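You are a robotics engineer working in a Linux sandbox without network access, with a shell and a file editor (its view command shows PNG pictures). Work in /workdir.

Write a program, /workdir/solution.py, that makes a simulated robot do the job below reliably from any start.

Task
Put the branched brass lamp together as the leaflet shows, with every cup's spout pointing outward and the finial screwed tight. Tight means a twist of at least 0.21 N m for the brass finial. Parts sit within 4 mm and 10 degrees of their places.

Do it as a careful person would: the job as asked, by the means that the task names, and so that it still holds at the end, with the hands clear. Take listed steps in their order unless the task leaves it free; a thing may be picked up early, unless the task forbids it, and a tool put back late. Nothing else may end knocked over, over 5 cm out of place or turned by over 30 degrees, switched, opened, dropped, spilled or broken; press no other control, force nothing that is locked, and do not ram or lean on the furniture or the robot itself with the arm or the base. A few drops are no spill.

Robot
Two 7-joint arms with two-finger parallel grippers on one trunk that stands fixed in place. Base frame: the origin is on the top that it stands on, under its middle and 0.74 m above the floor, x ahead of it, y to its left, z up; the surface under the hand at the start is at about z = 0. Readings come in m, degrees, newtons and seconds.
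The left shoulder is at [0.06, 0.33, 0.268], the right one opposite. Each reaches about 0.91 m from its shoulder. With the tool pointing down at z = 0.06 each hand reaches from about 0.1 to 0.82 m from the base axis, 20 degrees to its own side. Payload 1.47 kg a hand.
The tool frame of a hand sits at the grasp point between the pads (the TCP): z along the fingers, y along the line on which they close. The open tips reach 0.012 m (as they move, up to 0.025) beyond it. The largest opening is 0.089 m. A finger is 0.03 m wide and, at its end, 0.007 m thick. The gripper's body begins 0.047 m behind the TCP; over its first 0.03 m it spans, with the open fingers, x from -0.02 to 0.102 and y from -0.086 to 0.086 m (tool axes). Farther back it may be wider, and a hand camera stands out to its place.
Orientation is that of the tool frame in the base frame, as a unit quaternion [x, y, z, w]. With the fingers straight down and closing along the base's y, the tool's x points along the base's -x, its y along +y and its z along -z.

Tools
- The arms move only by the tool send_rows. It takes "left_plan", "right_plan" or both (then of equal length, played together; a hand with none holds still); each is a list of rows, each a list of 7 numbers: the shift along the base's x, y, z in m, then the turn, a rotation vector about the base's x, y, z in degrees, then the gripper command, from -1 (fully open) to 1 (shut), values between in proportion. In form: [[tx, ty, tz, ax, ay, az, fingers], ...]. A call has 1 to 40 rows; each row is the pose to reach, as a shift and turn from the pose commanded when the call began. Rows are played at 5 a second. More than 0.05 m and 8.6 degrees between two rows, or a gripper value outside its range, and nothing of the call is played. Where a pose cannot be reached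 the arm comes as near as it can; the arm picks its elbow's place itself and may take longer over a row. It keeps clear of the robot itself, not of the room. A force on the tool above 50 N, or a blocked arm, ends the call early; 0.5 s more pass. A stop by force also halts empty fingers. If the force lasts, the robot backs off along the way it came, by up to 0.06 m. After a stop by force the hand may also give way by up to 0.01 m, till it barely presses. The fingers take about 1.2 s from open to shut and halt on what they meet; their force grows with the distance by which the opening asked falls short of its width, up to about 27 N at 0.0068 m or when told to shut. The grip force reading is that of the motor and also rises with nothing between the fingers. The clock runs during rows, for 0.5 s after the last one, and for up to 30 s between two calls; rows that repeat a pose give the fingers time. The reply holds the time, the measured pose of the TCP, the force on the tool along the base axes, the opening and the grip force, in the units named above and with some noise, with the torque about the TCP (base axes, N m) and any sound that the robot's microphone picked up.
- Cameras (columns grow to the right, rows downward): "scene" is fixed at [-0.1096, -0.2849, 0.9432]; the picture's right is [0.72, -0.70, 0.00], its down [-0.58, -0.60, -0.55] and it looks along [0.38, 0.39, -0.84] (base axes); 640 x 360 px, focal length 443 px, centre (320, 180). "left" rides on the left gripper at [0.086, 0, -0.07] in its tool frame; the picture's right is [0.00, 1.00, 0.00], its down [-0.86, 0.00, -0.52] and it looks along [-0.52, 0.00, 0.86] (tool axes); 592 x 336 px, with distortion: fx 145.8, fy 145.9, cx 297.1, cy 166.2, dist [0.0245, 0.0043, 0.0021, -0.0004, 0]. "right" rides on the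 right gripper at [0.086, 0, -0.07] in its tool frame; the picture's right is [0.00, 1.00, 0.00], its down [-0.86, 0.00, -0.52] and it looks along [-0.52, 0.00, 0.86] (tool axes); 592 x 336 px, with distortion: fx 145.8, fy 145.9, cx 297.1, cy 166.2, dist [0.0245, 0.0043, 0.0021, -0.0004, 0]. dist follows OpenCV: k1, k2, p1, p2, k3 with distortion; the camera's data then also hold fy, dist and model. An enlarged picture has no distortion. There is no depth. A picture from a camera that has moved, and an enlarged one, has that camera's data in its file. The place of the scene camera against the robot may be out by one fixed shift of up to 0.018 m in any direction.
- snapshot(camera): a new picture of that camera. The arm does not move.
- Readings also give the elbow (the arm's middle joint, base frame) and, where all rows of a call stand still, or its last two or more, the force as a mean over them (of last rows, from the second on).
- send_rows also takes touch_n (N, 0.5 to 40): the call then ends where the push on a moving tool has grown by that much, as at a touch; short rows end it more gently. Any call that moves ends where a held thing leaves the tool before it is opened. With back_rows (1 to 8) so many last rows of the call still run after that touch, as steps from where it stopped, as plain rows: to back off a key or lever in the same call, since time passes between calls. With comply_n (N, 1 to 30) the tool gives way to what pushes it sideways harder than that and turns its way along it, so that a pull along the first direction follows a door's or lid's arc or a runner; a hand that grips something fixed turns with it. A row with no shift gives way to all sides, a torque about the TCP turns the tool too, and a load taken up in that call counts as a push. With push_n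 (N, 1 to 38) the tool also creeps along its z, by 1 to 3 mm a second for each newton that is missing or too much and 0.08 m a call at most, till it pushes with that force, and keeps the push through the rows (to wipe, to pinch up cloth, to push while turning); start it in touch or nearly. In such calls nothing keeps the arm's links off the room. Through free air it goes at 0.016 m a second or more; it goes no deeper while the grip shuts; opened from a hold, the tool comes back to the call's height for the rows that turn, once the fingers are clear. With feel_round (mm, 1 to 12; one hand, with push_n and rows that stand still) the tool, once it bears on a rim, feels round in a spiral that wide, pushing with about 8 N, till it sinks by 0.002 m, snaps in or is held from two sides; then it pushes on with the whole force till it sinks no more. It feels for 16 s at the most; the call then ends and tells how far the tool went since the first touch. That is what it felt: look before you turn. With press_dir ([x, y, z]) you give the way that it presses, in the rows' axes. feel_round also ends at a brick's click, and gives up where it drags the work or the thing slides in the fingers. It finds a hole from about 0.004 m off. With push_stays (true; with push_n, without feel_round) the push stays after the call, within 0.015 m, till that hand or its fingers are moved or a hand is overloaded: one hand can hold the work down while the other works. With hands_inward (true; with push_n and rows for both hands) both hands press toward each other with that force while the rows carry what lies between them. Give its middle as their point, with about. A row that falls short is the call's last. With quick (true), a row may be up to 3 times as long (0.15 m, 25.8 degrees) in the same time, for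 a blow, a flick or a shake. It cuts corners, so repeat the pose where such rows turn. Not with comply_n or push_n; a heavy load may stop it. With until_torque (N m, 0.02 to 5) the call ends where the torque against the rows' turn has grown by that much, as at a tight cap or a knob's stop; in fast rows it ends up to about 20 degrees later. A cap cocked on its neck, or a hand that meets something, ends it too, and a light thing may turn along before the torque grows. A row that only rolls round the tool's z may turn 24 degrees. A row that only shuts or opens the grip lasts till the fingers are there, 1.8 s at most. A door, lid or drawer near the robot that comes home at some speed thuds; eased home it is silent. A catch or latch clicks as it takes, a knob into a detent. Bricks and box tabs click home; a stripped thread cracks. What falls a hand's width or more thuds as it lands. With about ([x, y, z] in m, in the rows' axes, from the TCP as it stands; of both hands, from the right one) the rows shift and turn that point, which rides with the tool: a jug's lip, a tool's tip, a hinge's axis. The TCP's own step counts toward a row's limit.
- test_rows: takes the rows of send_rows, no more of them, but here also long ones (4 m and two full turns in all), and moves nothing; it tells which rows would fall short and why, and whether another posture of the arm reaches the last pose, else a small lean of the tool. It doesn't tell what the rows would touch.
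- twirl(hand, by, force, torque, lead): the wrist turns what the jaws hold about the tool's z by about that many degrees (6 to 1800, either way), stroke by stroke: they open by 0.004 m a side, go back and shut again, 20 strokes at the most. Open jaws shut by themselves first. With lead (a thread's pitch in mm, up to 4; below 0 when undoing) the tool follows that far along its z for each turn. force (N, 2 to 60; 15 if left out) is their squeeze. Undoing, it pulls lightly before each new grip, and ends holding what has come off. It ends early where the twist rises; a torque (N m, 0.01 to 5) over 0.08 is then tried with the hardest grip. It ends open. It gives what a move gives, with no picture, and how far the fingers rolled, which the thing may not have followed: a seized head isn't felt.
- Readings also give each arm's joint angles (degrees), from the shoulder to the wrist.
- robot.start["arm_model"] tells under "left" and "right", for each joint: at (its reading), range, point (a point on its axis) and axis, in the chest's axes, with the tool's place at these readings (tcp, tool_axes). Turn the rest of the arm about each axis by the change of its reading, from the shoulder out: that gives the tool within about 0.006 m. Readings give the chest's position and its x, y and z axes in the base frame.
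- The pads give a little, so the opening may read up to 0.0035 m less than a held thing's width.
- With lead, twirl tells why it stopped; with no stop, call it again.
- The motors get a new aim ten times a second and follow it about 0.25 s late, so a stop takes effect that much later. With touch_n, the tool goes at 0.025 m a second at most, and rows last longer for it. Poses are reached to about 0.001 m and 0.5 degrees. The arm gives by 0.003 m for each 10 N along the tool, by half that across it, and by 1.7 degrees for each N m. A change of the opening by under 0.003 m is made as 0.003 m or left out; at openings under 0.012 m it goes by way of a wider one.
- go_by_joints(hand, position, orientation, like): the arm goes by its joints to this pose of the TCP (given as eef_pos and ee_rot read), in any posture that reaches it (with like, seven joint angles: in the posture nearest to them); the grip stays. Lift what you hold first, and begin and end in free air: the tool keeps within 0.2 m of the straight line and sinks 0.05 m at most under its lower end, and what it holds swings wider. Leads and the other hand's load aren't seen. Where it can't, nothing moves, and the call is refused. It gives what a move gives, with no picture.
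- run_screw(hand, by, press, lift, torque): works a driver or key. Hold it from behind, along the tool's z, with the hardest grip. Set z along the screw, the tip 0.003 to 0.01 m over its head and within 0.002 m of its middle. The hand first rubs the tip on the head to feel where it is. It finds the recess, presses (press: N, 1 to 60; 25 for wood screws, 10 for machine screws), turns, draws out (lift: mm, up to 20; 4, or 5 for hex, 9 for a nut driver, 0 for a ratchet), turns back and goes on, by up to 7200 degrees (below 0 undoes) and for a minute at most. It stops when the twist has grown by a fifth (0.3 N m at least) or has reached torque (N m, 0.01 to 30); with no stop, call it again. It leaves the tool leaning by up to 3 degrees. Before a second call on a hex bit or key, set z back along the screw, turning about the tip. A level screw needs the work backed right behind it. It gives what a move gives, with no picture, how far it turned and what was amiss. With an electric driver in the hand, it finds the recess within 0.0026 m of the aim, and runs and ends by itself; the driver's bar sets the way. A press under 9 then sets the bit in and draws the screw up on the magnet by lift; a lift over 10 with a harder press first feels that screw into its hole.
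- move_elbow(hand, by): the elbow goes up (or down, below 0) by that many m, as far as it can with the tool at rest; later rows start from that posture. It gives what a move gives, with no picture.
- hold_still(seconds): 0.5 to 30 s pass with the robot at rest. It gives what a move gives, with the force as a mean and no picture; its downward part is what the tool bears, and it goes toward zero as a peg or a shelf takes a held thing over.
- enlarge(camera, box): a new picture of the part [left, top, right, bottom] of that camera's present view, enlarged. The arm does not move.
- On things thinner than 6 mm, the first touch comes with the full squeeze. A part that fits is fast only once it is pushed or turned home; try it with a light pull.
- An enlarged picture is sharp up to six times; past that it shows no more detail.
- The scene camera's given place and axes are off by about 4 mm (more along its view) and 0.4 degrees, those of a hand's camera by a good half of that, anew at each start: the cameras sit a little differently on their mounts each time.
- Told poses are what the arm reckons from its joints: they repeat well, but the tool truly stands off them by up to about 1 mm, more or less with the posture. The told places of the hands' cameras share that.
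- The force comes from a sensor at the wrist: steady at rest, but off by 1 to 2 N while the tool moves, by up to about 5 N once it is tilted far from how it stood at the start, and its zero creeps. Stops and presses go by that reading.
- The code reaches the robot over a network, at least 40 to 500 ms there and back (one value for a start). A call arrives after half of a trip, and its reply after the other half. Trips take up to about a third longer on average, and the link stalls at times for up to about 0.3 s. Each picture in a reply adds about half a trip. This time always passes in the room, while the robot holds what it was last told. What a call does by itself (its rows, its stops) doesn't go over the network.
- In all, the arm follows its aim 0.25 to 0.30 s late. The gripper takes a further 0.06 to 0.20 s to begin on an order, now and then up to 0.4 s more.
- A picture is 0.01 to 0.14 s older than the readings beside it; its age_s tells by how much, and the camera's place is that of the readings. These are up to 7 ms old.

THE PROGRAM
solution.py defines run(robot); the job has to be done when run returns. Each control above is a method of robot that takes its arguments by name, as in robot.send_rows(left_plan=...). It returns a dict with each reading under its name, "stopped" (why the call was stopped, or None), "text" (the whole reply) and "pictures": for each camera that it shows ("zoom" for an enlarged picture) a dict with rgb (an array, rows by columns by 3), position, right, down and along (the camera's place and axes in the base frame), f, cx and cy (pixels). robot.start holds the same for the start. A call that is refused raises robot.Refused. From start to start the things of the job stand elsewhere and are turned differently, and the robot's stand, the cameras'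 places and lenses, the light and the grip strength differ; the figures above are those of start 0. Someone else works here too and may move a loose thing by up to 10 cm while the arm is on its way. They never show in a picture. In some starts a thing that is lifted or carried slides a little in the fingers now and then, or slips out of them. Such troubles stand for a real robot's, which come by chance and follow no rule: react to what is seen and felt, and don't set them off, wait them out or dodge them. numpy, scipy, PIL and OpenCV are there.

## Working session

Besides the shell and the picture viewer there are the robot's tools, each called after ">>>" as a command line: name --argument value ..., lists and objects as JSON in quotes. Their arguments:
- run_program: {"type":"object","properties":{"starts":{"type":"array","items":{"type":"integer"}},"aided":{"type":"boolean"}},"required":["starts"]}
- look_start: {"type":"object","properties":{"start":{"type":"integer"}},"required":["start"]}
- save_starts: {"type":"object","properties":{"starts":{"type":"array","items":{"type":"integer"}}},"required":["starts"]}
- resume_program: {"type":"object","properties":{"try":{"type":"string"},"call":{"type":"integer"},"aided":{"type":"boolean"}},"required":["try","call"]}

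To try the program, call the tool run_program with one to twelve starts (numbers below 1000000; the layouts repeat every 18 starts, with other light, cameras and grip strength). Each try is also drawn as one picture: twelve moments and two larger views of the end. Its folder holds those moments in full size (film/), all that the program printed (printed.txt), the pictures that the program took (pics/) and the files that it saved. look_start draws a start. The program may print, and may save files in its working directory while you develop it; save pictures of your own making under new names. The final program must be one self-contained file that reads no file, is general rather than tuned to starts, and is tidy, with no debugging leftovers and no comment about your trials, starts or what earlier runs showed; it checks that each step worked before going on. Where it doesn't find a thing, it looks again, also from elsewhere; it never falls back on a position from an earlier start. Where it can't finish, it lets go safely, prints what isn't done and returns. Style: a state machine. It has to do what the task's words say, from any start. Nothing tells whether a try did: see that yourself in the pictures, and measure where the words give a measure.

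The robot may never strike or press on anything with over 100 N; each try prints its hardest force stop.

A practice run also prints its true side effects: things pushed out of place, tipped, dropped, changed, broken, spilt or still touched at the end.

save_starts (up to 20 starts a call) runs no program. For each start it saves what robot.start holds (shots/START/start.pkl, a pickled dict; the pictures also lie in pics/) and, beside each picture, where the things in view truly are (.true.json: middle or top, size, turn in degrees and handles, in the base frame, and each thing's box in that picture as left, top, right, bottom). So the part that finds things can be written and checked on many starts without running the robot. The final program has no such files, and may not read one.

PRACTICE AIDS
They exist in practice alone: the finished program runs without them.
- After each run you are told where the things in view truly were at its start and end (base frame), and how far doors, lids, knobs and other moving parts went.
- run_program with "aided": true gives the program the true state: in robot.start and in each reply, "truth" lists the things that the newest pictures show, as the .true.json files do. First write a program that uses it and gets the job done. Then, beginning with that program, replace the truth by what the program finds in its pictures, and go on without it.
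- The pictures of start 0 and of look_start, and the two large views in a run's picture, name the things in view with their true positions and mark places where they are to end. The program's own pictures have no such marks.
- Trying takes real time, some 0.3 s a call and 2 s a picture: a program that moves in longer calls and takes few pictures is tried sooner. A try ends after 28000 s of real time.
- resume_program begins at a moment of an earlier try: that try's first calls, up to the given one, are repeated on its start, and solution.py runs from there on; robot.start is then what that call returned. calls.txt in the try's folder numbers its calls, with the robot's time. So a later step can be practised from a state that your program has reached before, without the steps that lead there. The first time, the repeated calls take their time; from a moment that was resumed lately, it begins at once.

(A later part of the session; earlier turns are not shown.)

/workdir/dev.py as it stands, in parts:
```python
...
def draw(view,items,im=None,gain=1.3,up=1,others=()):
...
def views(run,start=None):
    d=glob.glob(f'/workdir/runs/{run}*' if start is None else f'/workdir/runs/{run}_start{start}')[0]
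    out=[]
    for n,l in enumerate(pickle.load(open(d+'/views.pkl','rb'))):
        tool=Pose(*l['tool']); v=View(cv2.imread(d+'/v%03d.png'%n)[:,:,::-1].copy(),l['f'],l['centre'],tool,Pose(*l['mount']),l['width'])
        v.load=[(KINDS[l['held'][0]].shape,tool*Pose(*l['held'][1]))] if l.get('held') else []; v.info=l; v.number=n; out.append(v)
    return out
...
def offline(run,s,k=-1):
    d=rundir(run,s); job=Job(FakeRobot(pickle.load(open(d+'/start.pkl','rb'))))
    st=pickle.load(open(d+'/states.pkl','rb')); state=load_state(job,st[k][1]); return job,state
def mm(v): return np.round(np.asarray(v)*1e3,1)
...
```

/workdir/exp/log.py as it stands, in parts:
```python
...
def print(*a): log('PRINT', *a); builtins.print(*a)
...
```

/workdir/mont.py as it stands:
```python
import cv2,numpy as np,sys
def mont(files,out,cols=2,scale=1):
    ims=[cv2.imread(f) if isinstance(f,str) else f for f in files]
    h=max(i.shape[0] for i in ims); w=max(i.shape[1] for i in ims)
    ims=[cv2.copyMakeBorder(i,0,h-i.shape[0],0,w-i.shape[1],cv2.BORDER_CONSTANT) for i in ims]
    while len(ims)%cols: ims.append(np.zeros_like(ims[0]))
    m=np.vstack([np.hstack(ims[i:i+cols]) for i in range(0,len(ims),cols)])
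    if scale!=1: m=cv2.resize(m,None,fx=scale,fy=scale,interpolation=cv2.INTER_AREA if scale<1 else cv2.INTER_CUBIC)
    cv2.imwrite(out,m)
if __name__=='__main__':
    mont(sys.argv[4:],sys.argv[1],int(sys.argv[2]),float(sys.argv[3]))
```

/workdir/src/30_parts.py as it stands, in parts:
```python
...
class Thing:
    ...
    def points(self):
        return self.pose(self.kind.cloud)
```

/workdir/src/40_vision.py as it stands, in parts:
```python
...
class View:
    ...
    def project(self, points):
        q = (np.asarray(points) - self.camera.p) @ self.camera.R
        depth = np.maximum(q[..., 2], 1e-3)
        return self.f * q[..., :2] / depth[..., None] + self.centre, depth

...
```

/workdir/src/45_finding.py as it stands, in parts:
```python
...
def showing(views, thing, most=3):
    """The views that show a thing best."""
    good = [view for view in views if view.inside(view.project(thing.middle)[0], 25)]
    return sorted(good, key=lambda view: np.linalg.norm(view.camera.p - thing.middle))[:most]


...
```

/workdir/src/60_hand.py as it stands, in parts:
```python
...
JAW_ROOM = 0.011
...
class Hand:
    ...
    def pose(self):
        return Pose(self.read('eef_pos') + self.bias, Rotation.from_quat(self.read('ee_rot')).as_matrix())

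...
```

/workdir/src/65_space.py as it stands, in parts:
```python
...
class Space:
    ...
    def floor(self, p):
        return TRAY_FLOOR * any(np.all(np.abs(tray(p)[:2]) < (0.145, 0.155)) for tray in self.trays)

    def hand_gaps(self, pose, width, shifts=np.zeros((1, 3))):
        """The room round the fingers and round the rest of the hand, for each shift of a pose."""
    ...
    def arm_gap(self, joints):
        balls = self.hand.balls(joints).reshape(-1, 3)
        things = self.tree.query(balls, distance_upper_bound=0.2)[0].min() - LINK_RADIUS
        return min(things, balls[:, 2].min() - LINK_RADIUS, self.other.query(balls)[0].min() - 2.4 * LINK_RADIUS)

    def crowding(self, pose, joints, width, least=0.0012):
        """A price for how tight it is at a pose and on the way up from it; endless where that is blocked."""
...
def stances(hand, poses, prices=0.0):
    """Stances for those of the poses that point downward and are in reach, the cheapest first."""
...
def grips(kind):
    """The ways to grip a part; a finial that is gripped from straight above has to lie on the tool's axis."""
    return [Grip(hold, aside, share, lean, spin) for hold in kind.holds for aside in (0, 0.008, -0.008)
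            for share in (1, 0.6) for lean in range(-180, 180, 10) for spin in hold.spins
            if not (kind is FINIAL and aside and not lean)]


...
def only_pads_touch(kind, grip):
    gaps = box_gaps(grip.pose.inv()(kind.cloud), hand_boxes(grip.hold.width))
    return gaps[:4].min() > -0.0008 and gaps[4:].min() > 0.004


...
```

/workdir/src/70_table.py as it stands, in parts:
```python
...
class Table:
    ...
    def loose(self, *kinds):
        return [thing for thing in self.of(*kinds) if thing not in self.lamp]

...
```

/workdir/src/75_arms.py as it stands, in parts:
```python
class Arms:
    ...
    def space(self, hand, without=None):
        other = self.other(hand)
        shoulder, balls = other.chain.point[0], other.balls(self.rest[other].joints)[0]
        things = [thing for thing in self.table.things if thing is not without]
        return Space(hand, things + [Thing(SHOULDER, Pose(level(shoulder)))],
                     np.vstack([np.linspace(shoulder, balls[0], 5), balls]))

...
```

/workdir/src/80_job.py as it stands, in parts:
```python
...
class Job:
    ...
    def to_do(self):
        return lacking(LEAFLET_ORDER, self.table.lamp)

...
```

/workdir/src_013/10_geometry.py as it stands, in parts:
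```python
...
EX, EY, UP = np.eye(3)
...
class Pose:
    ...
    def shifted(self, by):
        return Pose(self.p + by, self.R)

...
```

```bash
cd /workdir && L(){ grep -E '^ *[0-9]+\.[0-9] #' runs/016_start$1/log.txt | cut -c1-210; }; echo == 5; L 5 | grep -B16 -A6 'cup does not come' ; echo == 15;  L 15 | grep -B14 -A5 -E 'PRINT (plug|let_go)'
```

```text
== 5
 621.3 #494    fit cup [75] found 0.92 n 200 [ 327.  -159.9   20.4] moved [0.7 0.7 0.2] [-0.   0.2  0.2]
 621.3 #494    fit tray [75] found 0.91 n 216 [ 350.2 -230.    13.4] moved [-0.7  0.5  0.8] [ 0.1  0.1 -0.1]
 621.3 #494    fit dish [75] found 1.00 n 40 [ 425.8 -147.2   16.9] moved [ 0.9  0.4 -0.3] [ 0.  -0.  -0.1]
 621.3 #494    fit cup [75] found 0.95 n 130 [ 258.6 -195.7   19.2] moved [-1.5  0.  -0.4] [-0.  -0.  -0.1]
 629.0 #499    regard cup 76 found 0.97 n 186 grip [-0.2  0.1 15.1] moved [-0.7  0.1  0.8] [0.3 0.1 0.4] w 40.0
 629.0 #499 STATE carry right cup 11 cpu 0.5 
 633.8 #501 STATE plug right cup 11 cpu 0.1 price 0.2 lean 23 az -14 q [ 34.  15.   1. 109.  17.  73.  41.]
 633.8 #503    fit foot [77] found 0.99 n 96 [307.7  40.2 118. ] moved [-0.   0.4 -0. ] [ 0. -0.  0.]
 636.4 #506    regard cup 78 found 0.98 n 189 grip [ 0.  -0.  14.7] moved [ 0.3 -0.1 -0.3] [ 0.2 -0.2  0. ] w 40.0
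 636.4 #506    fit arm [78] found 0.95 n 132 [361.3   8.1 117. ] moved [-1.3 -1.6  0.1] [ 0.9 -0.1 -1.4]
 637.7 #509    regard cup 79 found 0.96 n 189 grip [-0.2 -0.  15. ] moved [-0.2  0.   0.2] [ 0.  -0.1  0.1] w 40.0
 637.7 #509    fit arm [78, 79] found 0.97 n 254 [361.3   8.1 117.1] moved [ 0.  -0.   0.1] [-0. -0.  0.]
 642.1 #512    entry off [-0.4  0.2 -5.3] [-0.1 -0.  -0.4] short 0.7 F [-0.3 -0.1 -0.3] M [ 0.02 -0.05 -0.02]
 645.2 #514    call send_rows {'touch_n': 3} [396.6 -10.6 165.2] F [-1.1, 0.0, 0.6] M [0.03, 0.02, -0.02] w 0.04 | row 7: TOUCH 
 646.7 #515    call send_rows {'touch_n': 3} [397.6 -10.8 163.4] F [-1.0, -0.3, 1.8] M [0.03, 0.02, -0.02] w 0.04 | row 3: TOUCH 
 647.9 #516    seated off [ 1.5  0.1 -4.1] [ 0.  -0.  -0.5] short 0.0 F [ 0.6 -0.5  3.2] M [ 0.02  0.   -0.02]
 647.9 #516 PRINT plug: the cup does not come to rest at its place
 647.9 #516 STATE recover right cup 11 cpu 0.4 
 649.5 #517    call hold_still {'seconds': 1} [397.7 -11.2 162.5] F [0.5, -0.7, 3.0] M [0.03, -0.02, -0.03] w 0.04 |  
 652.8 #524    regard cup 80 found 0.98 n 191 grip [-0.2 -0.1 15. ] moved [-0.  -0.1  0. ] [ 0.1 -0.1  0.2] w 40.0
 652.8 #524 STATE carry right cup 11 cpu 1.6 
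 659.2 #526 STATE plug right cup 11 cpu 0.1 price 0.2 lean 22 az 106 q [ 70.  30.  -2.  85. -12.  83. -35.]
 659.2 #528    fit foot [81] found 0.96 n 96 [309.2  39.2 118.1] moved [ 1.4 -1.1  0.1] [-0.  0.  0.]
--
 694.2 #553    fit tray [85] found 0.75 n 61 [343.8 361.   13.1] moved [-0.3  0.8  0. ] [ 0.   0.  -0.3]
 694.2 #553    fit cup [85] found 0.92 n 85 [323.5 319.8  19.9] moved [-0.   0.4 -0.3] [-0.1 -0.   0.2]
 694.2 #553    fit cup [85] found 0.92 n 197 [255.8 322.3  19.4] moved [-0.5 -0.2 -0.1] [0.1 0.  0.2]
 694.2 #553    fit ring [85] found 1.00 n 86 [329.  252.1  11.1] moved [-1.3  0.3  0. ] [-0.   0.   0.2]
 702.4 #558    regard cup 86 found 0.96 n 192 grip [-1.6 -0.2 15.8] moved [-1.2 -0.2  1.1] [ 0.3 -0.4  0.8] w 40.0
 702.4 #558 STATE carry left cup 12 cpu 0.5 
 708.7 #561 STATE plug left cup 12 cpu 0.1 price 0.2 lean 22 az -15 q [40. 22.  1. 96.  8. 82. 24.]
 708.7 #563    fit foot [87] found 0.98 n 92 [305.8  38.  118.1] moved [-3.3 -1.2  0.1] [-0.  0.  0.]
 711.3 #566    regard cup 88 found 0.96 n 193 grip [-1.1 -0.2 15.2] moved [ 0.5  0.  -0.6] [-0.  -0.2 -0.1] w 40.0
 711.3 #566    fit arm [88] found 0.98 n 124 [360.8   6.4 116.6] moved [ 1.5  0.6 -0.5] [-0.2  0.5  0.4]
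 712.7 #569    regard cup 89 found 0.96 n 193 grip [-1.2 -0.2 15.2] moved [-0.1 -0.   0.1] [ 0.  -0.   0.1] w 40.0
 712.7 #569    fit arm [88, 89] found 0.98 n 243 [360.6   6.4 116.6] moved [-0.3  0.1 -0. ] [ 0. -0.  0.]
 717.0 #572    entry off [-0.1  0.2 -6.2] [ 0.  -0.3  0.3] short -0.2 F [ 0.6 -0.1  0.2] M [0.01 0.11 0.  ]
 720.1 #574    call send_rows {'touch_n': 3} [397.  -11.4 164.7] F [-0.4, 0.3, 1.8] M [0.03, 0.12, 0.0] w 0.04 | row 7: TOUCH 
 721.4 #575    call send_rows {'touch_n': 3} [397.5 -11.4 163.3] F [0.3, 0.1, 2.4] M [0.04, 0.15, 0.0] w 0.04 | row 3: TOUCH 
 722.5 #576    seated off [ 0.6 -0.2 -3.6] [ 0.  -0.3  0.3] short 0.0 F [ 2.  -0.4  3.7] M [0.04 0.18 0.  ]
 722.5 #576 PRINT plug: the cup does not come to rest at its place
 722.5 #576 STATE recover left cup 12 cpu 0.4 
 724.0 #577    call hold_still {'seconds': 1} [397.3 -11.8 163.1] F [1.9, -0.3, 3.7] M [-0.01, 0.16, 0.02] w 0.04 |  
 727.5 #584    regard cup 90 found 0.97 n 192 grip [-1.4 -0.2 15.5] moved [-0.2 -0.   0.2] [ 0.2 -0.3  0.2] w 40.0
 727.5 #584 STATE carry left cup 12 cpu 1.6 
 733.1 #586 STATE plug left cup 12 cpu 0.1 price 0.2 lean 22 az -74 q [ 61.  20.  -0.  99.  -5.  82. -11.]
 733.1 #588    fit foot [91] found 0.94 n 88 [306.5  39.8 118. ] moved [ 0.7  1.9 -0. ] [0. 0. 0.]
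== 15
 332.7 #313    seated off [ 0.8 -0.2  0.5] [ 0.3  0.  -0.2] short 0.0 F [1.5 0.9 0.7] M [-0.09  0.11  0.07]
 332.7 #313 STATE let_go left arm 4 cpu 0.5 
 336.1 #316    fit arm [39] found 0.97 n 173 [368.3  82.7 116.5] moved [ 0.4  0.9 -1.2] [-2.   1.8  0.2]
 336.1 #316 STATE choose left arm 5 cpu 0.1 
 336.1 #316 STATE pick right arm 5 cpu 0.3 price 2.4 lean 28 az 15 q [ 17. -13.   0. 161.  -2.  59.   4.] at [ 243.2 -318.4   25.3] tilt 8 hold 0
 352.1 #325    fit arm [40] found 0.97 n 184 [ 243.3 -319.1   25.6] moved [ 0.1 -0.7  0.4] [-1.9 -0.3 -0.2]
 352.1 #325    fit tray [40] found 0.86 n 114 [ 335.3 -261.    13.2] moved [ 0.4 -1.1  0.5] [ 0.  -0.  -0.1]
 359.6 #330    regard arm 41 found 0.33 n 187 grip [13.5  0.4 19.3] moved [ 5.   0.4 -0.1] [ 1.  -4.2  4.7] w 22.8
 359.6 #330    regard arm 41 found 0.69 n 188 grip [10.8 -0.5 33.3] moved [ 2.3 -0.5 13.9] [-0.1 -2.8 -1.2] w 22.8
 359.6 #330 STATE carry right arm 5 cpu 0.5 
 366.3 #333 STATE plug right arm 5 cpu 0.1 price 0.1 lean 17 az 14 q [57. 22.  1. 97. 12. 74. 39.]
 366.3 #337    fit foot [42] found 0.95 n 82 [322.6  37.6 118.1] moved [-2.8 -1.   0.1] [-0.1 -0.   0. ]
 369.6 #340    regard arm 43 found 0.61 n 187 grip [10.5 -0.6 32.8] moved [-0.3 -0.2 -0.6] [ 0.2  1.2 -0.5] w 22.8
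 369.6 #340    regard arm 43 found 0.58 n 189 grip [10.9 -0.7 31.9] moved [ 0.1 -0.2 -1.5] [ 0.9  1.3 -0.3] w 22.8
 369.6 #340 PRINT plug: the arm is not seen in the fingers
 369.6 #340 STATE recover right arm 5 cpu 0.3 
 371.6 #341    call hold_still {'seconds': 1} [297.  130.1 227.9] F [0.5, 1.4, -0.5] M [-0.2, 0.06, 0.05] w 0.0228 |  
 375.1 #348    regard arm 44 found 0.84 n 187 grip [ 9.7  0.  28.5] moved [-1.1  0.5 -4.8] [ 4.8  7.5 -0.6] w 22.8
 375.1 #348 STATE carry right arm 5 cpu 2.2 
 383.2 #351 STATE plug right arm 5 cpu 0.1 price 0.3 lean 25 az 73 q [ 71.  16.  -0. 106.  -6.  82.  -1.]
 383.2 #355    fit foot [45] found 0.93 n 81 [322.8  36.3 118.2] moved [ 0.1 -1.2  0.2] [ 0. -0.  0.]
 385.6 #358    regard arm 46 found 0.85 n 188 grip [11.5 -0.4 25.8] moved [ 1.8 -0.4 -2.8] [ 1.  -1.2  0.5] w 22.8
 385.6 #358    fit hub [46] found 0.96 n 179 [322.7  35.9  99.7] moved [ 1.7 -0.2  0.6] [0.  0.  0.3]
 387.4 #361    regard arm 47 found 0.92 n 188 grip [11.6 -0.3 25.6] moved [ 0.   0.1 -0.1] [ 0.  -0.4 -0.2] w 22.8
 387.4 #361    fit hub [46, 47] found 0.96 n 346 [322.5  36.1  99.9] moved [-0.2  0.1  0.2] [ 0.1  0.  -0.2]
 391.7 #364    call send_rows {'touch_n': 2.5} [227.2  61.2 173.5] F [0.0, 1.3, -0.9] M [-0.21, 0.04, 0.0] w 0.0228 | row 6: TOUCH 
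 392.9 #365    call send_rows {'touch_n': 2.5} [227.4  60.4 172.8] F [-0.1, 1.3, -1.0] M [-0.15, 0.12, 0.0] w 0.0228 | row 3: TOUCH 
 392.9 #365    entry off [-0.8 -0.2 -3.4] [ 0.3 -0.1 -0.1] short 2.5 F [-0.1  1.3 -1. ] M [-0.15  0.12  0.  ]
 395.4 #367    call send_rows {'touch_n': 3} [226.3  61.6 167.6] F [-2.2, 1.3, 0.1] M [-0.21, 0.15, -0.05] w 0.0223 | row 3: TOUCH 
 395.4 #367    seated off [-2.   0.9  6.3] [ 0.2 -0.1 -0.2] short 0.0 F [-2.2  1.3  0.1] M [-0.21  0.15 -0.05]
 395.4 #367 PRINT plug: the arm does not come to rest at its place
 395.4 #367 STATE recover right arm 5 cpu 0.5 
 397.0 #368    call hold_still {'seconds': 1} [226.6  61.5 167.8] F [-2.4, 1.6, 0.0] M [-0.19, 0.2, -0.04] w 0.0223 |  
 400.5 #375    regard arm 48 found 0.65 n 96 grip [10.4 -0.3 28.6] moved [-1.2  0.   3. ] [  0.2 -60.    0.5] w 22.3
 400.5 #375 STATE set_down right arm 5 cpu 2.2 
 410.0 #384    regard arm 49 found 0.63 n 84 grip [ 9.5  0.2 27.3] moved [-2.   0.5  1.6] [ 24.8 -12.6  69.4] w 22.3
--
 796.4 #673    fit cup [99] found 1.00 n 76 [327.6 280.9  19.8] moved [-0.1  0.  -0. ] [-0.  0. -0.]
 796.4 #673    fit ring [99] found 0.85 n 128 [331.1 213.5  11.8] moved [-0.5 -0.   0.5] [-0.   0.  -0.4]
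 796.4 #673    fit tray [99] found 0.80 n 69 [350.7 321.   12.4] moved [ 0.4 -0.  -0.1] [-0.  -0.1 -0.3]
 804.0 #678    regard cup 100 found 0.96 n 210 grip [-1.3  0.  16.4] moved [-1.2  0.   1.2] [-0.  -0.4  0. ] w 41.2
 804.0 #678 STATE carry left cup 11 cpu 0.4 
 809.8 #681 STATE plug left cup 11 cpu 0.2 price 0.2 lean 22 az -43 q [52. 26.  0. 91.  1. 85.  8.]
 809.8 #683    fit foot [101] found 0.99 n 82 [325.4  38.  117.9] moved [-0.  -0.1 -0.1] [-0.  0.  0.]
 811.6 #686    regard cup 102 found 0.93 n 212 grip [-0.8 -0.  15.8] moved [ 0.5 -0.1 -0.6] [-0.1 -0.2  0.2] w 41.2
 811.6 #686    fit arm [102] found 0.97 n 145 [342.6 -22.1 116.7] moved [-1.6  0.3  0.2] [ 0.   0.1 -0.6]
 813.4 #689    regard cup 103 found 0.94 n 212 grip [-0.9 -0.  15.9] moved [-0.1  0.   0.1] [-0.1 -0.  -0. ] w 41.2
 813.4 #689    fit arm [102, 103] found 0.96 n 292 [342.4 -21.9 116.5] moved [-0.2  0.2 -0.2] [ 0.2  0.  -0. ]
 817.8 #692    entry off [-0.5 -0.1 -6.3] [-0.1  0.1  0.1] short -0.3 F [0.  0.5 0. ] M [-0.03  0.02  0.  ]
 821.0 #694    call send_rows {'touch_n': 3} [354.7 -61.2 164.9] F [0.2, 1.1, 2.0] M [-0.04, 0.1, 0.04] w 0.0412 | row 7: TOUCH 
 822.3 #695    seated off [ 0.1 -0.8 -3.9] [ 0.  -0.   0.1] short 0.0 F [0.4 0.4 3.2] M [-0.03  0.09  0.03]
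 822.3 #695 PRINT plug: the cup does not come to rest at its place
 822.3 #695 STATE recover left cup 11 cpu 0.4 
 823.9 #696    call hold_still {'seconds': 1} [354.7 -61.6 163.7] F [0.4, 0.4, 3.0] M [-0.06, 0.09, 0.04] w 0.0412 |  
 827.4 #703    regard cup 104 found 0.92 n 209 grip [-1.  -0.1 16. ] moved [-0.2 -0.   0.1] [-0.2 -0.3 -0. ] w 41.2
 827.4 #703 STATE carry left cup 11 cpu 1.6 
 833.4 #705 STATE plug left cup 11 cpu 0.1 price 0.2 lean 21 az -103 q [ 70.   7.  -0. 118. -14.  72. -28.]
--
 920.5 #769    fit tray [115] found 0.90 n 232 [350.5 321.7  12.6] moved [-0.2  0.8  0.2] [0.  0.  0.2]
 928.7 #774    regard cup 116 found 0.95 n 182 grip [-0.8  0.  15.4] moved [-1.  0.  1.] [ 0.   0.3 -0.3] w 40.0
 928.7 #774 STATE carry left cup 13 cpu 0.5 
 935.0 #777 STATE plug left cup 13 cpu 0.2 price 0.2 lean 23 az -90 q [ 60.  23.  -1.  95. -11.  82. -28.]
 935.0 #779    fit foot [117] found 0.92 n 92 [325.8  38.3 117.9] moved [ 3.4  2.2 -0.1] [ 0. -0.  0.]
 937.7 #782    regard cup 118 found 0.93 n 182 grip [-0.3 -0.  14.7] moved [ 0.5 -0.  -0.7] [-0.  -0.1  0. ] w 40.0
 937.7 #782    fit arm [118] found 0.88 n 126 [342.7 -21.7 116.6] moved [-0.1 -0.1  0.1] [0.3 0.1 0.4]
 939.2 #785    regard cup 119 found 0.93 n 182 grip [-0.3 -0.1 14.7] moved [-0. -0.  0.] [-0.  -0.1 -0.1] w 40.0
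 939.2 #785    fit arm [118, 119] found 0.93 n 237 [342.8 -21.9 116.5] moved [ 0.1 -0.2 -0. ] [-0.1 -0.2 -0.1]
 943.7 #788    entry off [ 0.2 -0.  -5.8] [0.  0.1 0.2] short 0.2 F [0.2 0.1 0.5] M [-0.06  0.07 -0.01]
 946.8 #790    call send_rows {'touch_n': 3} [351.5 -62.4 164.3] F [0.1, 0.1, 2.3] M [-0.01, 0.07, 0.0] w 0.04 | row 7: TOUCH 
 948.1 #791    seated off [ 1.  -1.3 -3.1] [-0.   0.   0.1] short 0.0 F [ 0.8 -1.2  4.1] M [0.   0.13 0.01]
 948.1 #791 STATE let_go left cup 13 cpu 0.4 
 951.2 #794    fit cup [120] found 0.73 n 200 [353.9 -61.  136.8] moved [-0.5  0.4  0. ] [-0.1  0.   1.1]
 951.2 #794 PRINT let_go: the cup sits askew
 951.2 #794 STATE choose left cup 13 cpu 0.1 
 951.2 #794 STATE pick left cup 13 cpu 0.7 price 0.1 lean -0 az -43 q [ 53.   7.   0. 120.   0.  53.  10.] at [353.9 -61.  136.8] tilt 0 hold 0
 954.7 #797    fit cup [121] found 0.99 n 186 [352.8 -61.4 137.7] moved [-1.1 -0.4  0.9] [0.1 0.1 1.7]
 954.7 #797    fit tray [121] found 0.79 n 91 [ 338.  -259.5   13.5] moved [ 2.7  0.9 -0.1] [ 0.  -0.1 -0. ]
 962.8 #802    regard cup 122 found 0.95 n 206 grip [ 0.6 -0.  14.4] moved [ 0.3 -0.  -0.3] [ 0.9 -3.2 -1. ] w 41.2
```

```bash
cd /workdir && for s in 0 5 7 11 12 15; do echo == $s; grep -E '^ *[0-9]+\.[0-9] #' runs/016_start$s/log.txt | awk '/STATE (thread|plug)/{k=$5" "$6" "$7} / (entry|round) /{e=$0; sub(/.*(entry|round) off/,"",e); print k, $3, e}' | cut -c1-130; done
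```

```text
== 0
left thick stem entry  [ 0.1 -0.1 -6.3] [-0.1  0.2  0. ] short -0.3 F [-2.2  1.9 -0.9] M [-0.39 -0.35  0.02]
left hub 2 entry  [-0.4 -0.5 -5.8] [-0.1 -0.1 -0. ] short 0.2 F [ 0.2  0.8 -1.9] M [-0.06 -0.18  0.09]
left slim stem entry  [ 0.4 -0.6 -5.6] [-0.4  0.2 -0. ] short 0.3 F [ 0.   0.5 -0.7] M [-0.04 -0.16  0.06]
left arm 4 entry  [ 0.1 -0.2 -5.6] [-0.2  0.2  0.1] short 0.7 F [ 0.8 -0.2  0.2] M [ 0.03 -0.1  -0.09]
left arm 5 entry  [ 0.4  0.3 -6.6] [ 0.2  0.1 -0.1] short -0.6 F [-0.9  0.2  0.9] M [-0.2  -0.13 -0.03]
right arm 6 entry  [ 0.1  0.3 -6.4] [ 0.4 -0.2 -0. ] short 0.1 F [ 0.3  0.9 -0.6] M [ 0.02 -0.03  0.05]
left arm 7 entry  [ 0.5  0.  -5.5] [-0.1  0.1 -0. ] short 0.4 F [-0.4  0.3  1.2] M [-0.13 -0.21 -0.02]
left arm 8 entry  [ 0. -0. -5.] [-0.1  0.3 -0. ] short 0.7 F [-1.4 -0.6  0.6] M [-0.01 -0.17 -0.02]
== 5
left thick stem entry  [ 0.6 -0.  -6. ] [ 0.3  0.  -0.1] short 0.0 F [ 1.8  0.3 -2.2] M [ 0.02  0.06 -0.02]
left hub 2 entry  [-0.3 -0.1 -6. ] [ 0.3 -0.1  0.3] short -0.0 F [ 1.6  1.1 -1.5] M [-0.1   0.03  0.1 ]
left slim stem entry  [ 0.1 -0.3 -7. ] [-0.   0.   0.2] short -1.0 F [1.6 0.5 0. ] M [-0.06 -0.04  0.05]
left arm 4 entry  [ 0.7 -0.1 -6.9] [-0.1  0.1 -0.3] short -0.7 F [ 0.6 -0.3 -0.9] M [0.02 0.09 0.  ]
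left arm 5 entry  [ 0.1  0.  -5.7] [ 0.2 -0.   0.1] short 0.1 F [1.3 0.2 0.3] M [-0.16  0.14  0.05]
right arm 6 entry  [ 0.1  0.6 -5.9] [-0.1 -0.2  0.2] short -0.2 F [-0.2 -0.4 -0.5] M [ 0.08 -0.02  0.  ]
left arm 7 entry  [ 0.8  0.2 -1.2] [-0.2  0.1 -0.1] short 4.7 F [ 0.9  1.2 -1.8] M [ 0.07  0.   -0.16]
left arm 7 round  [ -0.3  -2.3 -16.5] [0.7 2.5 3.5] short 4.7 F [ 0.4 -0.1  1.7] M [ 0.07  0.07 -0.14]
left arm 8 entry  [-0.2 -0.3  0.5] [-0.  -0.1 -0.1] short 6.4 F [ 0.4  0.  -0.8] M [0.01 0.09 0.  ]
left arm 8 round  [ -1.7  -0.7 -14.7] [-1.3 -3.6 -0.2] short 6.4 F [ 1.4 -1.   0. ] M [0.06 0.03 0.  ]
left arm 9 entry  [ 0.7  0.1 -6.3] [-0.   0.1  0.2] short -0.5 F [ 1.9 -0.6 -0.2] M [-0.07  0.08  0.12]
left cup 10 entry  [ 1.3  0.3 -3.4] [-0.3 -0.  -0.2] short 2.7 F [ 1.4 -0.1  0.7] M [0.11 0.04 0.01]
right cup 11 entry  [-0.4  0.2 -5.3] [-0.1 -0.  -0.4] short 0.7 F [-0.3 -0.1 -0.3] M [ 0.02 -0.05 -0.02]
right cup 11 entry  [ 0.  -0.1 -6.5] [ 0.3 -0.1  0.3] short -0.5 F [-0.3  0.2 -0.4] M [ 0.01 -0.04  0.  ]
left cup 12 entry  [-0.1  0.2 -6.2] [ 0.  -0.3  0.3] short -0.2 F [ 0.6 -0.1  0.2] M [0.01 0.11 0.  ]
left cup 12 entry  [ 0.2 -0.3 -5.6] [-0.   0.1  0.1] short 0.4 F [ 0.7 -0.3  0. ] M [-0.01  0.1   0.04]
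left cup 13 entry  [-0.8 -0.3 -6.2] [ 0.1  0.2 -0.1] short -0.3 F [ 1.3 -0.2 -0.4] M [-0.06  0.06  0.02]
left cup 14 entry  [-0.2  0.1 -5.9] [-0.3 -0.1  0. ] short 0.1 F [ 0.3 -0.5 -0.6] M [0.07 0.   0.02]
right cup 15 entry  [ 0.3  0.3 -6.1] [ 0.2  0.2 -0.2] short -0.2 F [-0.4 -0.2 -0.1] M [ 0.03 -0.02 -0.01]
left ring 16 entry  [-0.7 -0.3 -3.5] [-0.2 -0.2 -0. ] short 2.5 F [ 1.2  0.6 -0.2] M [-0.11  0.07  0.07]
right dish 17 entry  [ 0.9  0.  -6. ] [-0.1 -0.2  0.4] short 0.0 F [-0.3 -0.3 -1.7] M [ 0.03 -0.04 -0.03]
right bead 18 entry  [ 0.1 -0.5 -6.4] [-0.1  0.   0.1] short -0.4 F [-0.2 -0.3 -0.2] M [ 0.03 -0.04 -0.03]
right finial 19 entry  [-0.2 -1.  -5.8] [-0.1  0.3  0.4] short 0.3 F [ 0.   0.  -2.3] M [-0.06 -0.09 -0.03]
== 7
left thick stem entry  [-0.4  0.1 -5.9] [-0.  -0.  -0.2] short 0.1 F [ 0.4 -1.1 -4.5] M [ 0.16  0.09 -0.01]
left hub 2 entry  [-0.1 -0.1 -5.7] [-0.2  0.2 -0.1] short 0.3 F [-0.2 -0.8 -4.6] M [ 0.07  0.04 -0.04]
left hub 2 entry  [-0.8 -0.2 -5. ] [-0.   0.1 -0. ] short 1.0 F [-0.6 -0.3 -3.7] M [ 0.01 -0.08  0.02]
left slim stem entry  [ 0.2 -0.7 -6.3] [-0.1 -0.2  0. ] short -0.3 F [ 0.  -0.4 -2.6] M [ 0.08  0.02 -0.03]
right arm 4 entry  [-0.  -0.1 -5.4] [ 0.1 -0.1  0. ] short 0.6 F [ 0.3  0.  -0.7] M [-0.07 -0.02  0.  ]
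right arm 5 entry  [-0.   0.1 -2.4] [-0.4 -0.3  0.1] short 4.0 F [ 0.4  0.6 -0.6] M [-0.02 -0.07 -0.03]
right arm 5 round  [  2.1  -2.1 -16.3] [-0.6  7.4  3. ] short 4.0 F [-0.4  0.   2. ] M [-0.04 -0.05 -0.06]
left arm 6 entry  [ 0.2 -0.3 -5.6] [-0.  -0.1  0. ] short 0.4 F [-1.1  0.5 -1.7] M [0.07 0.06 0.1 ]
left arm 7 entry  [-0.1  0.4 -0.3] [-0.  -0.1 -0.1] short 5.8 F [-0.1  0.4 -0.7] M [ 0.   -0.03  0.01]
left arm 7 round  [  1.8   1.4 -15.9] [-3.3  2.4  0.9] short 5.8 F [-1.1 -0.6  1.4] M [-0.01  0.   -0.03]
right arm 8 entry  [ 0.2  0.6 -5.5] [-0.1 -0.3  0.1] short 0.2 F [-0.7  0.7 -0.3] M [ 0.02 -0.08  0.  ]
left arm 9 entry  [ 0.3  0.4 -0.7] [-0.1 -0.1  0.2] short 5.1 F [-1.8  1.5  0. ] M [-0.02 -0.15  0.07]
left arm 9 round  [ -0.9   0.2 -14.3] [-0.8 -7.  -0.3] short 5.1 F [0.9 0.7 0.8] M [-0.08  0.    0.02]
left cup 10 entry  [ 0.1  0.1 -6.2] [-0.   0.1 -0.1] short -0.2 F [-1.4  0.5 -1. ] M [-0.07 -0.08  0.04]
left cup 11 entry  [-0.4  0.6 -5.8] [-0.2 -0.3 -0.1] short 0.2 F [ 0.  -0.4 -1.1] M [ 0.07 -0.04  0.01]
left cup 12 entry  [-0.6  0.3 -6. ] [0.1 0.4 0. ] short 0.0 F [-0.6  0.5 -0.7] M [-0.07 -0.14  0.02]
right cup 13 entry  [-1.2 -0.3 -6.2] [-0.2  0.1  0.1] short -0.3 F [-0.2  0.2 -0.1] M [ 0.04 -0.03  0.  ]
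left cup 14 entry  [ 0.2  0.2 -6.1] [ 0.5  0.  -0.4] short -0.1 F [-0.3  0.2 -0.6] M [-0.04 -0.05  0.01]
== 11
left thick stem entry  [-0.2  0.8 -6.1] [ 0.2  0.2 -0. ] short -0.2 F [-0.3 -1.  -3.4] M [ 0.12 -0.1  -0.09]
left hub 2 entry  [-0.5 -0.  -6.1] [ 0.1 -0.   0. ] short -0.1 F [ 0.5 -1.1 -3.7] M [ 0.1  -0.13 -0.08]
left slim stem entry  [-0.1 -0.3 -6.2] [ 0.1  0.1 -0.4] short -0.2 F [-0.3 -1.  -1.6] M [ 0.1  -0.13 -0.1 ]
right arm 4 entry  [ 0.4 -0.1 -5.7] [ 0.1 -0.   0.1] short 0.2 F [ 0.   0.6 -0.4] M [-0.1  -0.08  0.  ]
left arm 5 entry  [ 1.1  0.2 -7.1] [ 0.4 -0.3  0. ] short -0.5 F [ 0.6 -1.1 -0.9] M [ 0.04 -0.04  0.05]
left arm 6 entry  [ 0.2 -0.4 -5.9] [-0.4  0.2 -0.2] short 0.0 F [ 0.6  0.1 -0.6] M [-0.04 -0.06  0.  ]
left arm 7 entry  [-0.2 -0.1 -6.1] [-0.2  0.1  0.1] short 0.2 F [ 0.5 -1.4 -0.5] M [-0.02 -0.08 -0.09]
right arm 8 entry  [ 0.7  0.6 -6.2] [-0.   0.2  0.1] short -0.2 F [ 0.1  0.6 -0.6] M [-0.07  0.04  0.01]
== 12
left thick stem entry  [ 0.1  0.  -2.2] [ 0.2  0.  -0. ] short 3.8 F [ 0.1  0.  -3.3] M [-0.05 -0.01  0.01]
left thick stem round  [  0.   -0.  -81.9] [-0.2 -0.   0. ] short 3.8 F [ 0.   0.  -3.4] M [-0.04 -0.02  0.  ]
left hub 2 entry  [-0.4 -0.1 -3.5] [-0.1  0.   0. ] short 2.5 F [ 0.4  0.7 -3.8] M [-0.07  0.07  0.07]
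left hub 2 entry  [ 0.3  0.  -5.6] [-0.2  0.1  0.1] short 0.4 F [ 0.2  0.3 -3.4] M [-0.03  0.02  0.04]
left slim stem entry  [-1.   0.4 -5.6] [ 0.2  0.2 -0. ] short 0.2 F [ 0.9  0.7 -1.7] M [-0.07  0.03  0.06]
right arm 4 entry  [ 0.4  0.3 -6.5] [-0.3  0.2 -0.1] short -0.8 F [ 0.3  0.9 -0.9] M [-0.07  0.03  0.03]
right arm 5 entry  [ 0.5 -0.2 -6.5] [-0.  -0.2 -0. ] short -0.3 F [ 0.8  0.9 -0.3] M [-0.1  -0.06 -0.03]
right arm 6 entry  [ 0.5 -0.1 -6.1] [-0.4 -0.3  0.1] short -0.2 F [ 0.1  0.5 -0.7] M [-0.07 -0.07  0.04]
left arm 7 entry  [ 0.  -0.8 -5.9] [ 0.1 -0.1  0.2] short 0.2 F [-0.1 -0.8 -0.6] M [-0.03 -0.04  0.04]
left arm 8 entry  [-0.2 -0.3 -1.1] [-0.1 -0.2  0.1] short 4.7 F [ 0.1 -0.9  0. ] M [ 0.02  0.1  -0.02]
left arm 8 round  [ -0.9  -1.7 -15.7] [ 3.1 -2.3  0.3] short 4.7 F [-0.4  0.5  2.3] M [0.02 0.08 0.03]
== 15
left thick stem entry  [ 0.3  0.1 -6.3] [ 0.3 -0.1 -0. ] short -0.2 F [ 0.5  0.1 -3.9] M [-0.03 -0.01  0.02]
left hub 2 entry  [-0.2  0.1 -6.6] [-0.  -0.1  0. ] short -0.6 F [ 1.   0.6 -4. ] M [-0.11  0.08  0.06]
left slim stem entry  [-0.2 -0.7 -6.1] [-0.1  0.4  0.1] short -0.2 F [ 1.2  0.5 -2.1] M [-0.06  0.09  0.07]
left arm 4 entry  [ 0.7  0.2 -6.1] [ 0.4 -0.1 -0.1] short 0.4 F [2.5 1.1 0. ] M [-0.05 -0.07  0.12]
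right arm 5 entry  [-0.8 -0.2 -3.4] [ 0.3 -0.1 -0.1] short 2.5 F [-0.1  1.3 -1. ] M [-0.15  0.12  0.  ]
left arm 5 entry  [ 0.8 -0.6 -4.6] [ 0.4  0.1 -0.3] short 0.7 F [ 0.5 -0.3 -0.3] M [0.03 0.06 0.  ]
right arm 6 entry  [-0.3  0.2 -6.3] [ 0.   0.  -0.1] short -0.2 F [ 0.4  2.3 -0.7] M [-0.11  0.13  0.05]
right arm 7 entry  [ 0.4  0.3 -5.8] [ 0.3 -0.2  0.1] short 0.4 F [ 0.   2.1 -1.1] M [-0.17  0.01 -0.04]
left arm 8 entry  [-0.4 -0.6 -5.7] [ 0.  -0.1 -0. ] short 0.1 F [ 0.6 -0.4 -0.8] M [0.03 0.11 0.01]
left arm 9 entry  [-0.3 -0.4 -0.4] [-0.1  0.  -0.1] short 5.6 F [-0.9 -1.   0.8] M [-0.01  0.04 -0.08]
left arm 9 round  [ -1.6   0.4 -14.4] [-0.2 -2.8  1. ] short 5.6 F [ 0.3 -0.7  2.1] M [ 0.06 -0.01 -0.04]
left cup 10 entry  [-0.1  0.  -6. ] [ 0.  -0.1  0. ] short -0.0 F [ 0.1 -0.2  0. ] M [ 0.02  0.03 -0.01]
left cup 11 entry  [-0.5 -0.1 -6.3] [-0.1  0.1  0.1] short -0.3 F [0.  0.5 0. ] M [-0.03  0.02  0.  ]
left cup 11 entry  [-0.3 -0.5 -6.2] [-0.   0.1  0.1] short -0.3 F [-0.2 -0.1  0.3] M [-0.01  0.04 -0.02]
right cup 12 entry  [ 1.  -0.  -6.4] [ 0.1 -0.2 -0.1] short -0.5 F [ 0.4  1.2 -1.1] M [-0.18  0.1   0.02]
left cup 13 entry  [ 0.2 -0.  -5.8] [0.  0.1 0.2] short 0.2 F [0.2 0.1 0.5] M [-0.06  0.07 -0.01]
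left cup 13 entry  [-0.5 -0.  -5.7] [0.1 0.6 0. ] short 0.3 F [ 0.2  0.3 -0.1] M [-0.02  0.05  0.01]
left cup 14 entry  [-0.1 -0.  -5. ] [-0.1 -0.1 -0.2] short 1.0 F [ 0.5  1.1 -0.7] M [-0.07  0.09 -0.01]
right cup 15 entry  [ 0.1 -0.7 -5.8] [-0.1  0.1 -0. ] short 0.2 F [-0.2  0.  -1.5] M [ 0.   -0.02  0.02]
left ring 16 entry  [-0.4 -0.1 -5.2] [-0.1  0.   0.1] short 0.8 F [ 1.1  0.2 -0.6] M [-0.03  0.12  0.03]
right dish 17 entry  [ 0.  -0.1 -5.7] [-0.1  0.3 -0.2] short 0.3 F [ 0.8  0.5 -2.4] M [-0.09  0.14  0.03]
right bead 18 entry  [-0.2  0.1 -5.2] [ 0.3  0.2 -0.4] short 0.8 F [ 0.6  0.7 -0.7] M [-0.15  0.12  0.03]
right finial 19 entry  [ 0.   0.3 -2.4] [ 0.  -0.  -0.1] short 3.5 F [ 0.6  0.8 -2.2] M [-0.12  0.12  0.04]
```

```bash
cd /workdir && cat t19.py; cat > t21.py <<'EOF'
from dev import *
run,s=sys.argv[1],int(sys.argv[2])
job,state=offline(run,s,-1); T=job.table
V=views(run,s)
ims=[]
for t in T.loose(job.to_do[0]):
    print(t.kind.name,mm(t.middle),mm(t.pose.p),'tilt',round(t.pose.tilt),'yaw',round(t.pose.yaw),'\n',t.pose.R,'lowest',mm(t.points[:,2].min()))
    for v in showing(V[-8:],t,4):
        c=v.project(t.middle)[0].astype(int)
        im=draw(v,[t.body],up=2)
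        im=cv2.copyMakeBorder(im,300,300,300,300,0)
        ims.append(im[2*c[1]+300-200:2*c[1]+300+200,2*c[0]+300-200:2*c[0]+300+200])
cv2.imwrite('m%s.png'%sys.argv[3],np.hstack(ims[:4]))
EOF
python3 t21.py 016 11 0; python3 t21.py 016 12 1; python3 t21.py 016 7 2; python3 -c "
import cv2,numpy as np
a=[cv2.imread(f'/workdir/m{i}.png') for i in range(3)]
w=max(x.shape[1] for x in a)
cv2.imwrite('/workdir/m0.png',np.vstack([cv2.copyMakeBorder(x,0,0,0,w-x.shape[1],0) for x in a]))"
```

```text
exec(open('dev.py').read())
def show(run,s,ns,out='m0.png',h=420,cols=3):
    V=views(run,s); ims=[]
    for n in ns:
        v=V[n]; v.load=[]
        im=draw(v,[(KINDS[k].shape,Pose(*p)) for k,p in v.info['fits'] if k in KINDS])
        cv2.putText(im,str(n),(5,20),0,.7,(255,255,255),2)
        k=min(640/im.shape[1],h/im.shape[0]); im=cv2.resize(im,None,fx=k,fy=k,interpolation=cv2.INTER_AREA)
        c=np.zeros((h,640,3),np.uint8); c[:im.shape[0],:im.shape[1]]=im[:h,:640]; ims.append(c)
    while len(ims)%cols: ims.append(ims[0]*0)
    cv2.imwrite(out,np.vstack([np.hstack(ims[i:i+cols]) for i in range(0,len(ims),cols)]))
if __name__=='__main__':
    show(sys.argv[1],sys.argv[2],[int(a) for a in sys.argv[3:]],cols=2)
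arm [ 278.3 -286.3   16.7] [ 320.6 -287.5   18.5] tilt 69 yaw 168 
 [[-0.9727  0.0278 -0.2302]
 [ 0.2038 -0.3715 -0.9058]
 [-0.1107 -0.928   0.3557]] lowest 4.7
arm [ 170.5 -273.1    6.8] [ 133.  -253.9    3.6] tilt 91 yaw -16 
 [[ 0.9566 -0.0824 -0.2795]
 [-0.2804  0.0011 -0.9599]
 [ 0.0794  0.9966 -0.022 ]] lowest -2.3
cup [ 262.6 -142.5   18.2] [ 262.3 -137.6   34.4] tilt 180 yaw -86 
 [[ 0.0699 -0.9975 -0.0029]
 [-0.9975 -0.0699  0.0023]
 [-0.0025  0.0028 -1.    ]] lowest 2.0
```

View /workdir/m0.png

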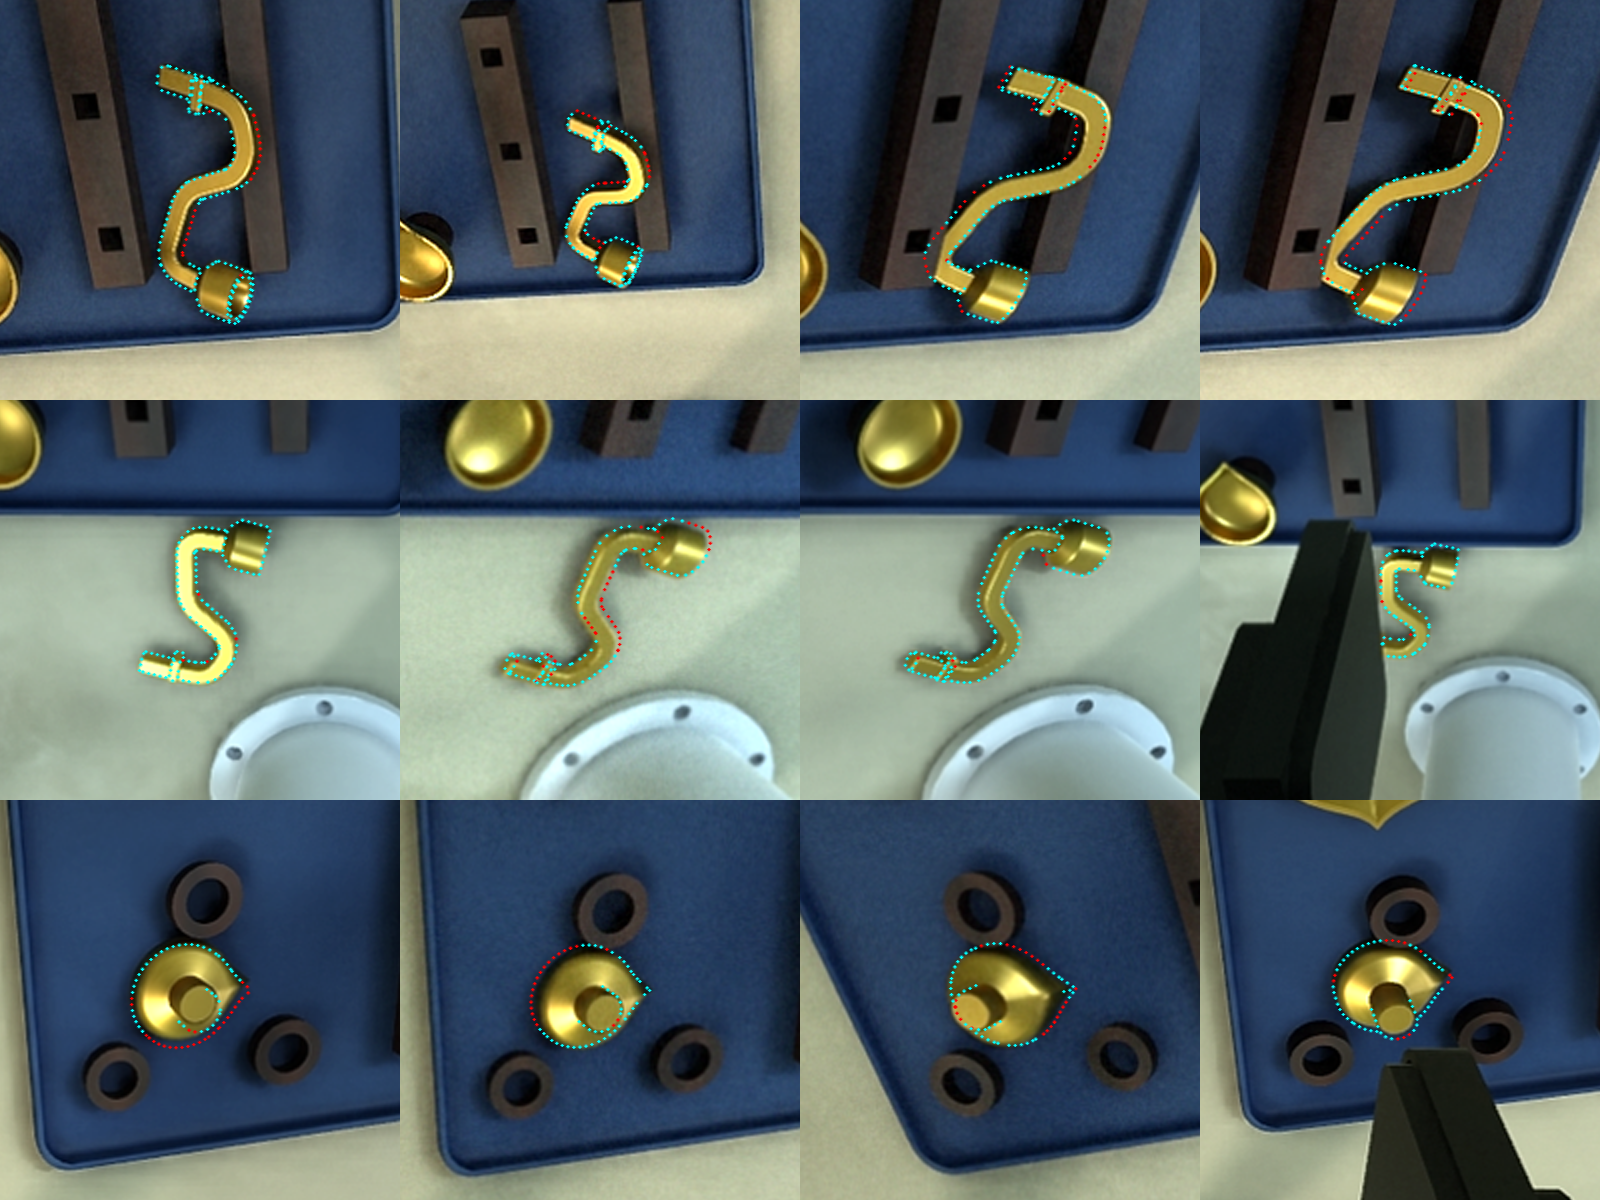

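```bash
cd /workdir && cat > t22.py <<'EOF'
from dev import *
from collections import Counter
def why(job,t):
    for hand in job.arms.hands:
        sp=job.arms.space(hand); G=grips(t.kind); C=Counter(); ex={}
        for st in stances(hand,[t.pose*g.pose for g in G],np.array([g.price for g in G])):
            g=G[st.number]; h=t.kind.holds.index(g.hold)
            if not only_pads_touch(t.kind,g): C[h,'pads']+=1; continue
            w=g.hold.width+JAW_ROOM
            f,b=next(sp.hand_gaps(st.pose,w))
            r='fingers' if f<.0012 else 'body' if b<.0032 else 'arm' if sp.arm_gap(st.joints)<.0048 else 'wayup' if sp.crowding(st.pose,st.joints,w)==np.inf else 'OK'
            C[h,r]+=1
            if r=='OK': ex.setdefault(h,[]).append((round(st.price+sp.crowding(st.pose,st.joints,w),1),g.family,round(g.lean),np.round(st.joints)))
        print(' ',hand.name,sorted(C.items()))
        for h in ex: print('     ',h,*sorted(ex[h],key=lambda e:e[0])[:2])
if __name__=='__main__':
  for run,s in [('016',11),('016',12),('016',0)]:
    job,state=offline(run,s,-1); T=job.table
    for t in T.loose(job.to_do[0]):
        print(s,t.kind.name,mm(t.middle)); why(job,t)
        low=t.points[:,2].min(); fl=job.arms.space(job.hand).floor(t.middle)
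        if low<fl: t.pose=t.pose.shifted((fl-low)*UP); print(' lifted',mm(fl-low)); why(job,t)
  print(job.hand.chain.low,job.hand.chain.high)
EOF
python3 t22.py
```

```text
11 arm [ 278.3 -286.3   16.7]
  left [((0, 'fingers'), 246), ((0, 'pads'), 91), ((2, 'fingers'), 96)]
  right [((0, 'fingers'), 208), ((0, 'pads'), 80), ((2, 'fingers'), 76), ((2, 'pads'), 8)]
12 arm [ 170.5 -273.1    6.8]
  left [((0, 'fingers'), 210), ((0, 'pads'), 110), ((2, 'body'), 10), ((2, 'fingers'), 102)]
  right [((0, 'fingers'), 176), ((0, 'pads'), 82), ((2, 'fingers'), 24)]
 lifted 2.3
  left [((0, 'fingers'), 210), ((0, 'pads'), 110), ((2, 'body'), 28), ((2, 'fingers'), 84)]
  right [((0, 'fingers'), 177), ((0, 'pads'), 82), ((2, 'fingers'), 24)]
0 arm [ 152.6 -106.1    8.1]
  left [((0, 'OK'), 19), ((0, 'body'), 1), ((0, 'fingers'), 422), ((0, 'pads'), 115), ((2, 'OK'), 25), ((2, 'arm'), 8), ((2, 'body'), 9), ((2, 'fingers'), 21), ((2, 'wayup'), 8)]
      0 (np.float64(1.5), (0, 0.6, -90), 90, array([ 76.,  19.,   1., 131.,   3.,  25.,  75.])) (np.float64(1.6), (0, 0.6, 90), 90, array([  76.,   19.,    1.,  131.,    3.,   25., -105.]))
      2 (np.float64(4.7), (0, 1, 0), 90, array([ 77.,  18.,   1., 132.,   3.,  25., -14.])) (np.float64(5.0), (0.008, 1, 0), 90, array([ 77.,  17.,   1., 134.,   3.,  24., -14.]))
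  right [((0, 'OK'), 5), ((0, 'arm'), 4), ((0, 'body'), 1), ((0, 'fingers'), 285), ((0, 'pads'), 132), ((2, 'OK'), 23), ((2, 'arm'), 8), ((2, 'body'), 4), ((2, 'fingers'), 13)]
      0 (np.float64(4.3), (0, 0.6, -80), 80, array([ 57., -15.,  -1., 170.,   9.,  35.,  48.])) (np.float64(4.3), (-0.008, 0.6, 60), 60, array([  45.,   -2.,   -0.,  158.,   22.,   52., -152.]))
      2 (np.float64(5.2), (0.008, 1, 30), 90, array([ 73.,   5.,  -0., 150., -11.,  59.,  -9.])) (np.float64(5.3), (0.008, 1, 20), 90, array([ 70.,  -5.,   0., 159., -11.,  50., -11.]))
 lifted 0.3
  left [((0, 'OK'), 21), ((0, 'body'), 1), ((0, 'fingers'), 420), ((0, 'pads'), 116), ((2, 'OK'), 25), ((2, 'arm'), 8), ((2, 'body'), 9), ((2, 'fingers'), 21), ((2, 'wayup'), 8)]
      0 (np.float64(1.4), (0, 0.6, -90), 90, array([ 76.,  19.,   1., 131.,   3.,  25.,  75.])) (np.float64(1.5), (0, 0.6, 90), 90, array([  76.,   19.,    1.,  131.,    3.,   25., -105.]))
      2 (np.float64(4.7), (0, 1, 0), 90, array([ 77.,  18.,   1., 132.,   3.,  25., -14.])) (np.float64(5.0), (0.008, 1, 0), 90, array([ 77.,  17.,   1., 134.,   3.,  24., -14.]))
  right [((0, 'OK'), 5), ((0, 'arm'), 4), ((0, 'body'), 1), ((0, 'fingers'), 285), ((0, 'pads'), 132), ((2, 'OK'), 23), ((2, 'arm'), 8), ((2, 'body'), 4), ((2, 'fingers'), 13)]
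      0 (np.float64(4.0), (-0.008, 0.6, 60), 60, array([  45.,   -2.,   -0.,  158.,   22.,   52., -152.])) (np.float64(4.1), (0, 0.6, -80), 80, array([ 57., -15.,  -1., 170.,   9.,  35.,  48.]))
      2 (np.float64(5.2), (0.008, 1, 30), 90, array([ 73.,   5.,  -0., 150., -11.,  59.,  -9.])) (np.float64(5.3), (0.008, 1, 20), 90, array([ 70.,  -5.,   0., 159., -11.,  50., -11.]))
[-171. -112. -171.    1. -171.  -91. -171.] [171. 114. 171. 177. 171. 174. 171.]
```

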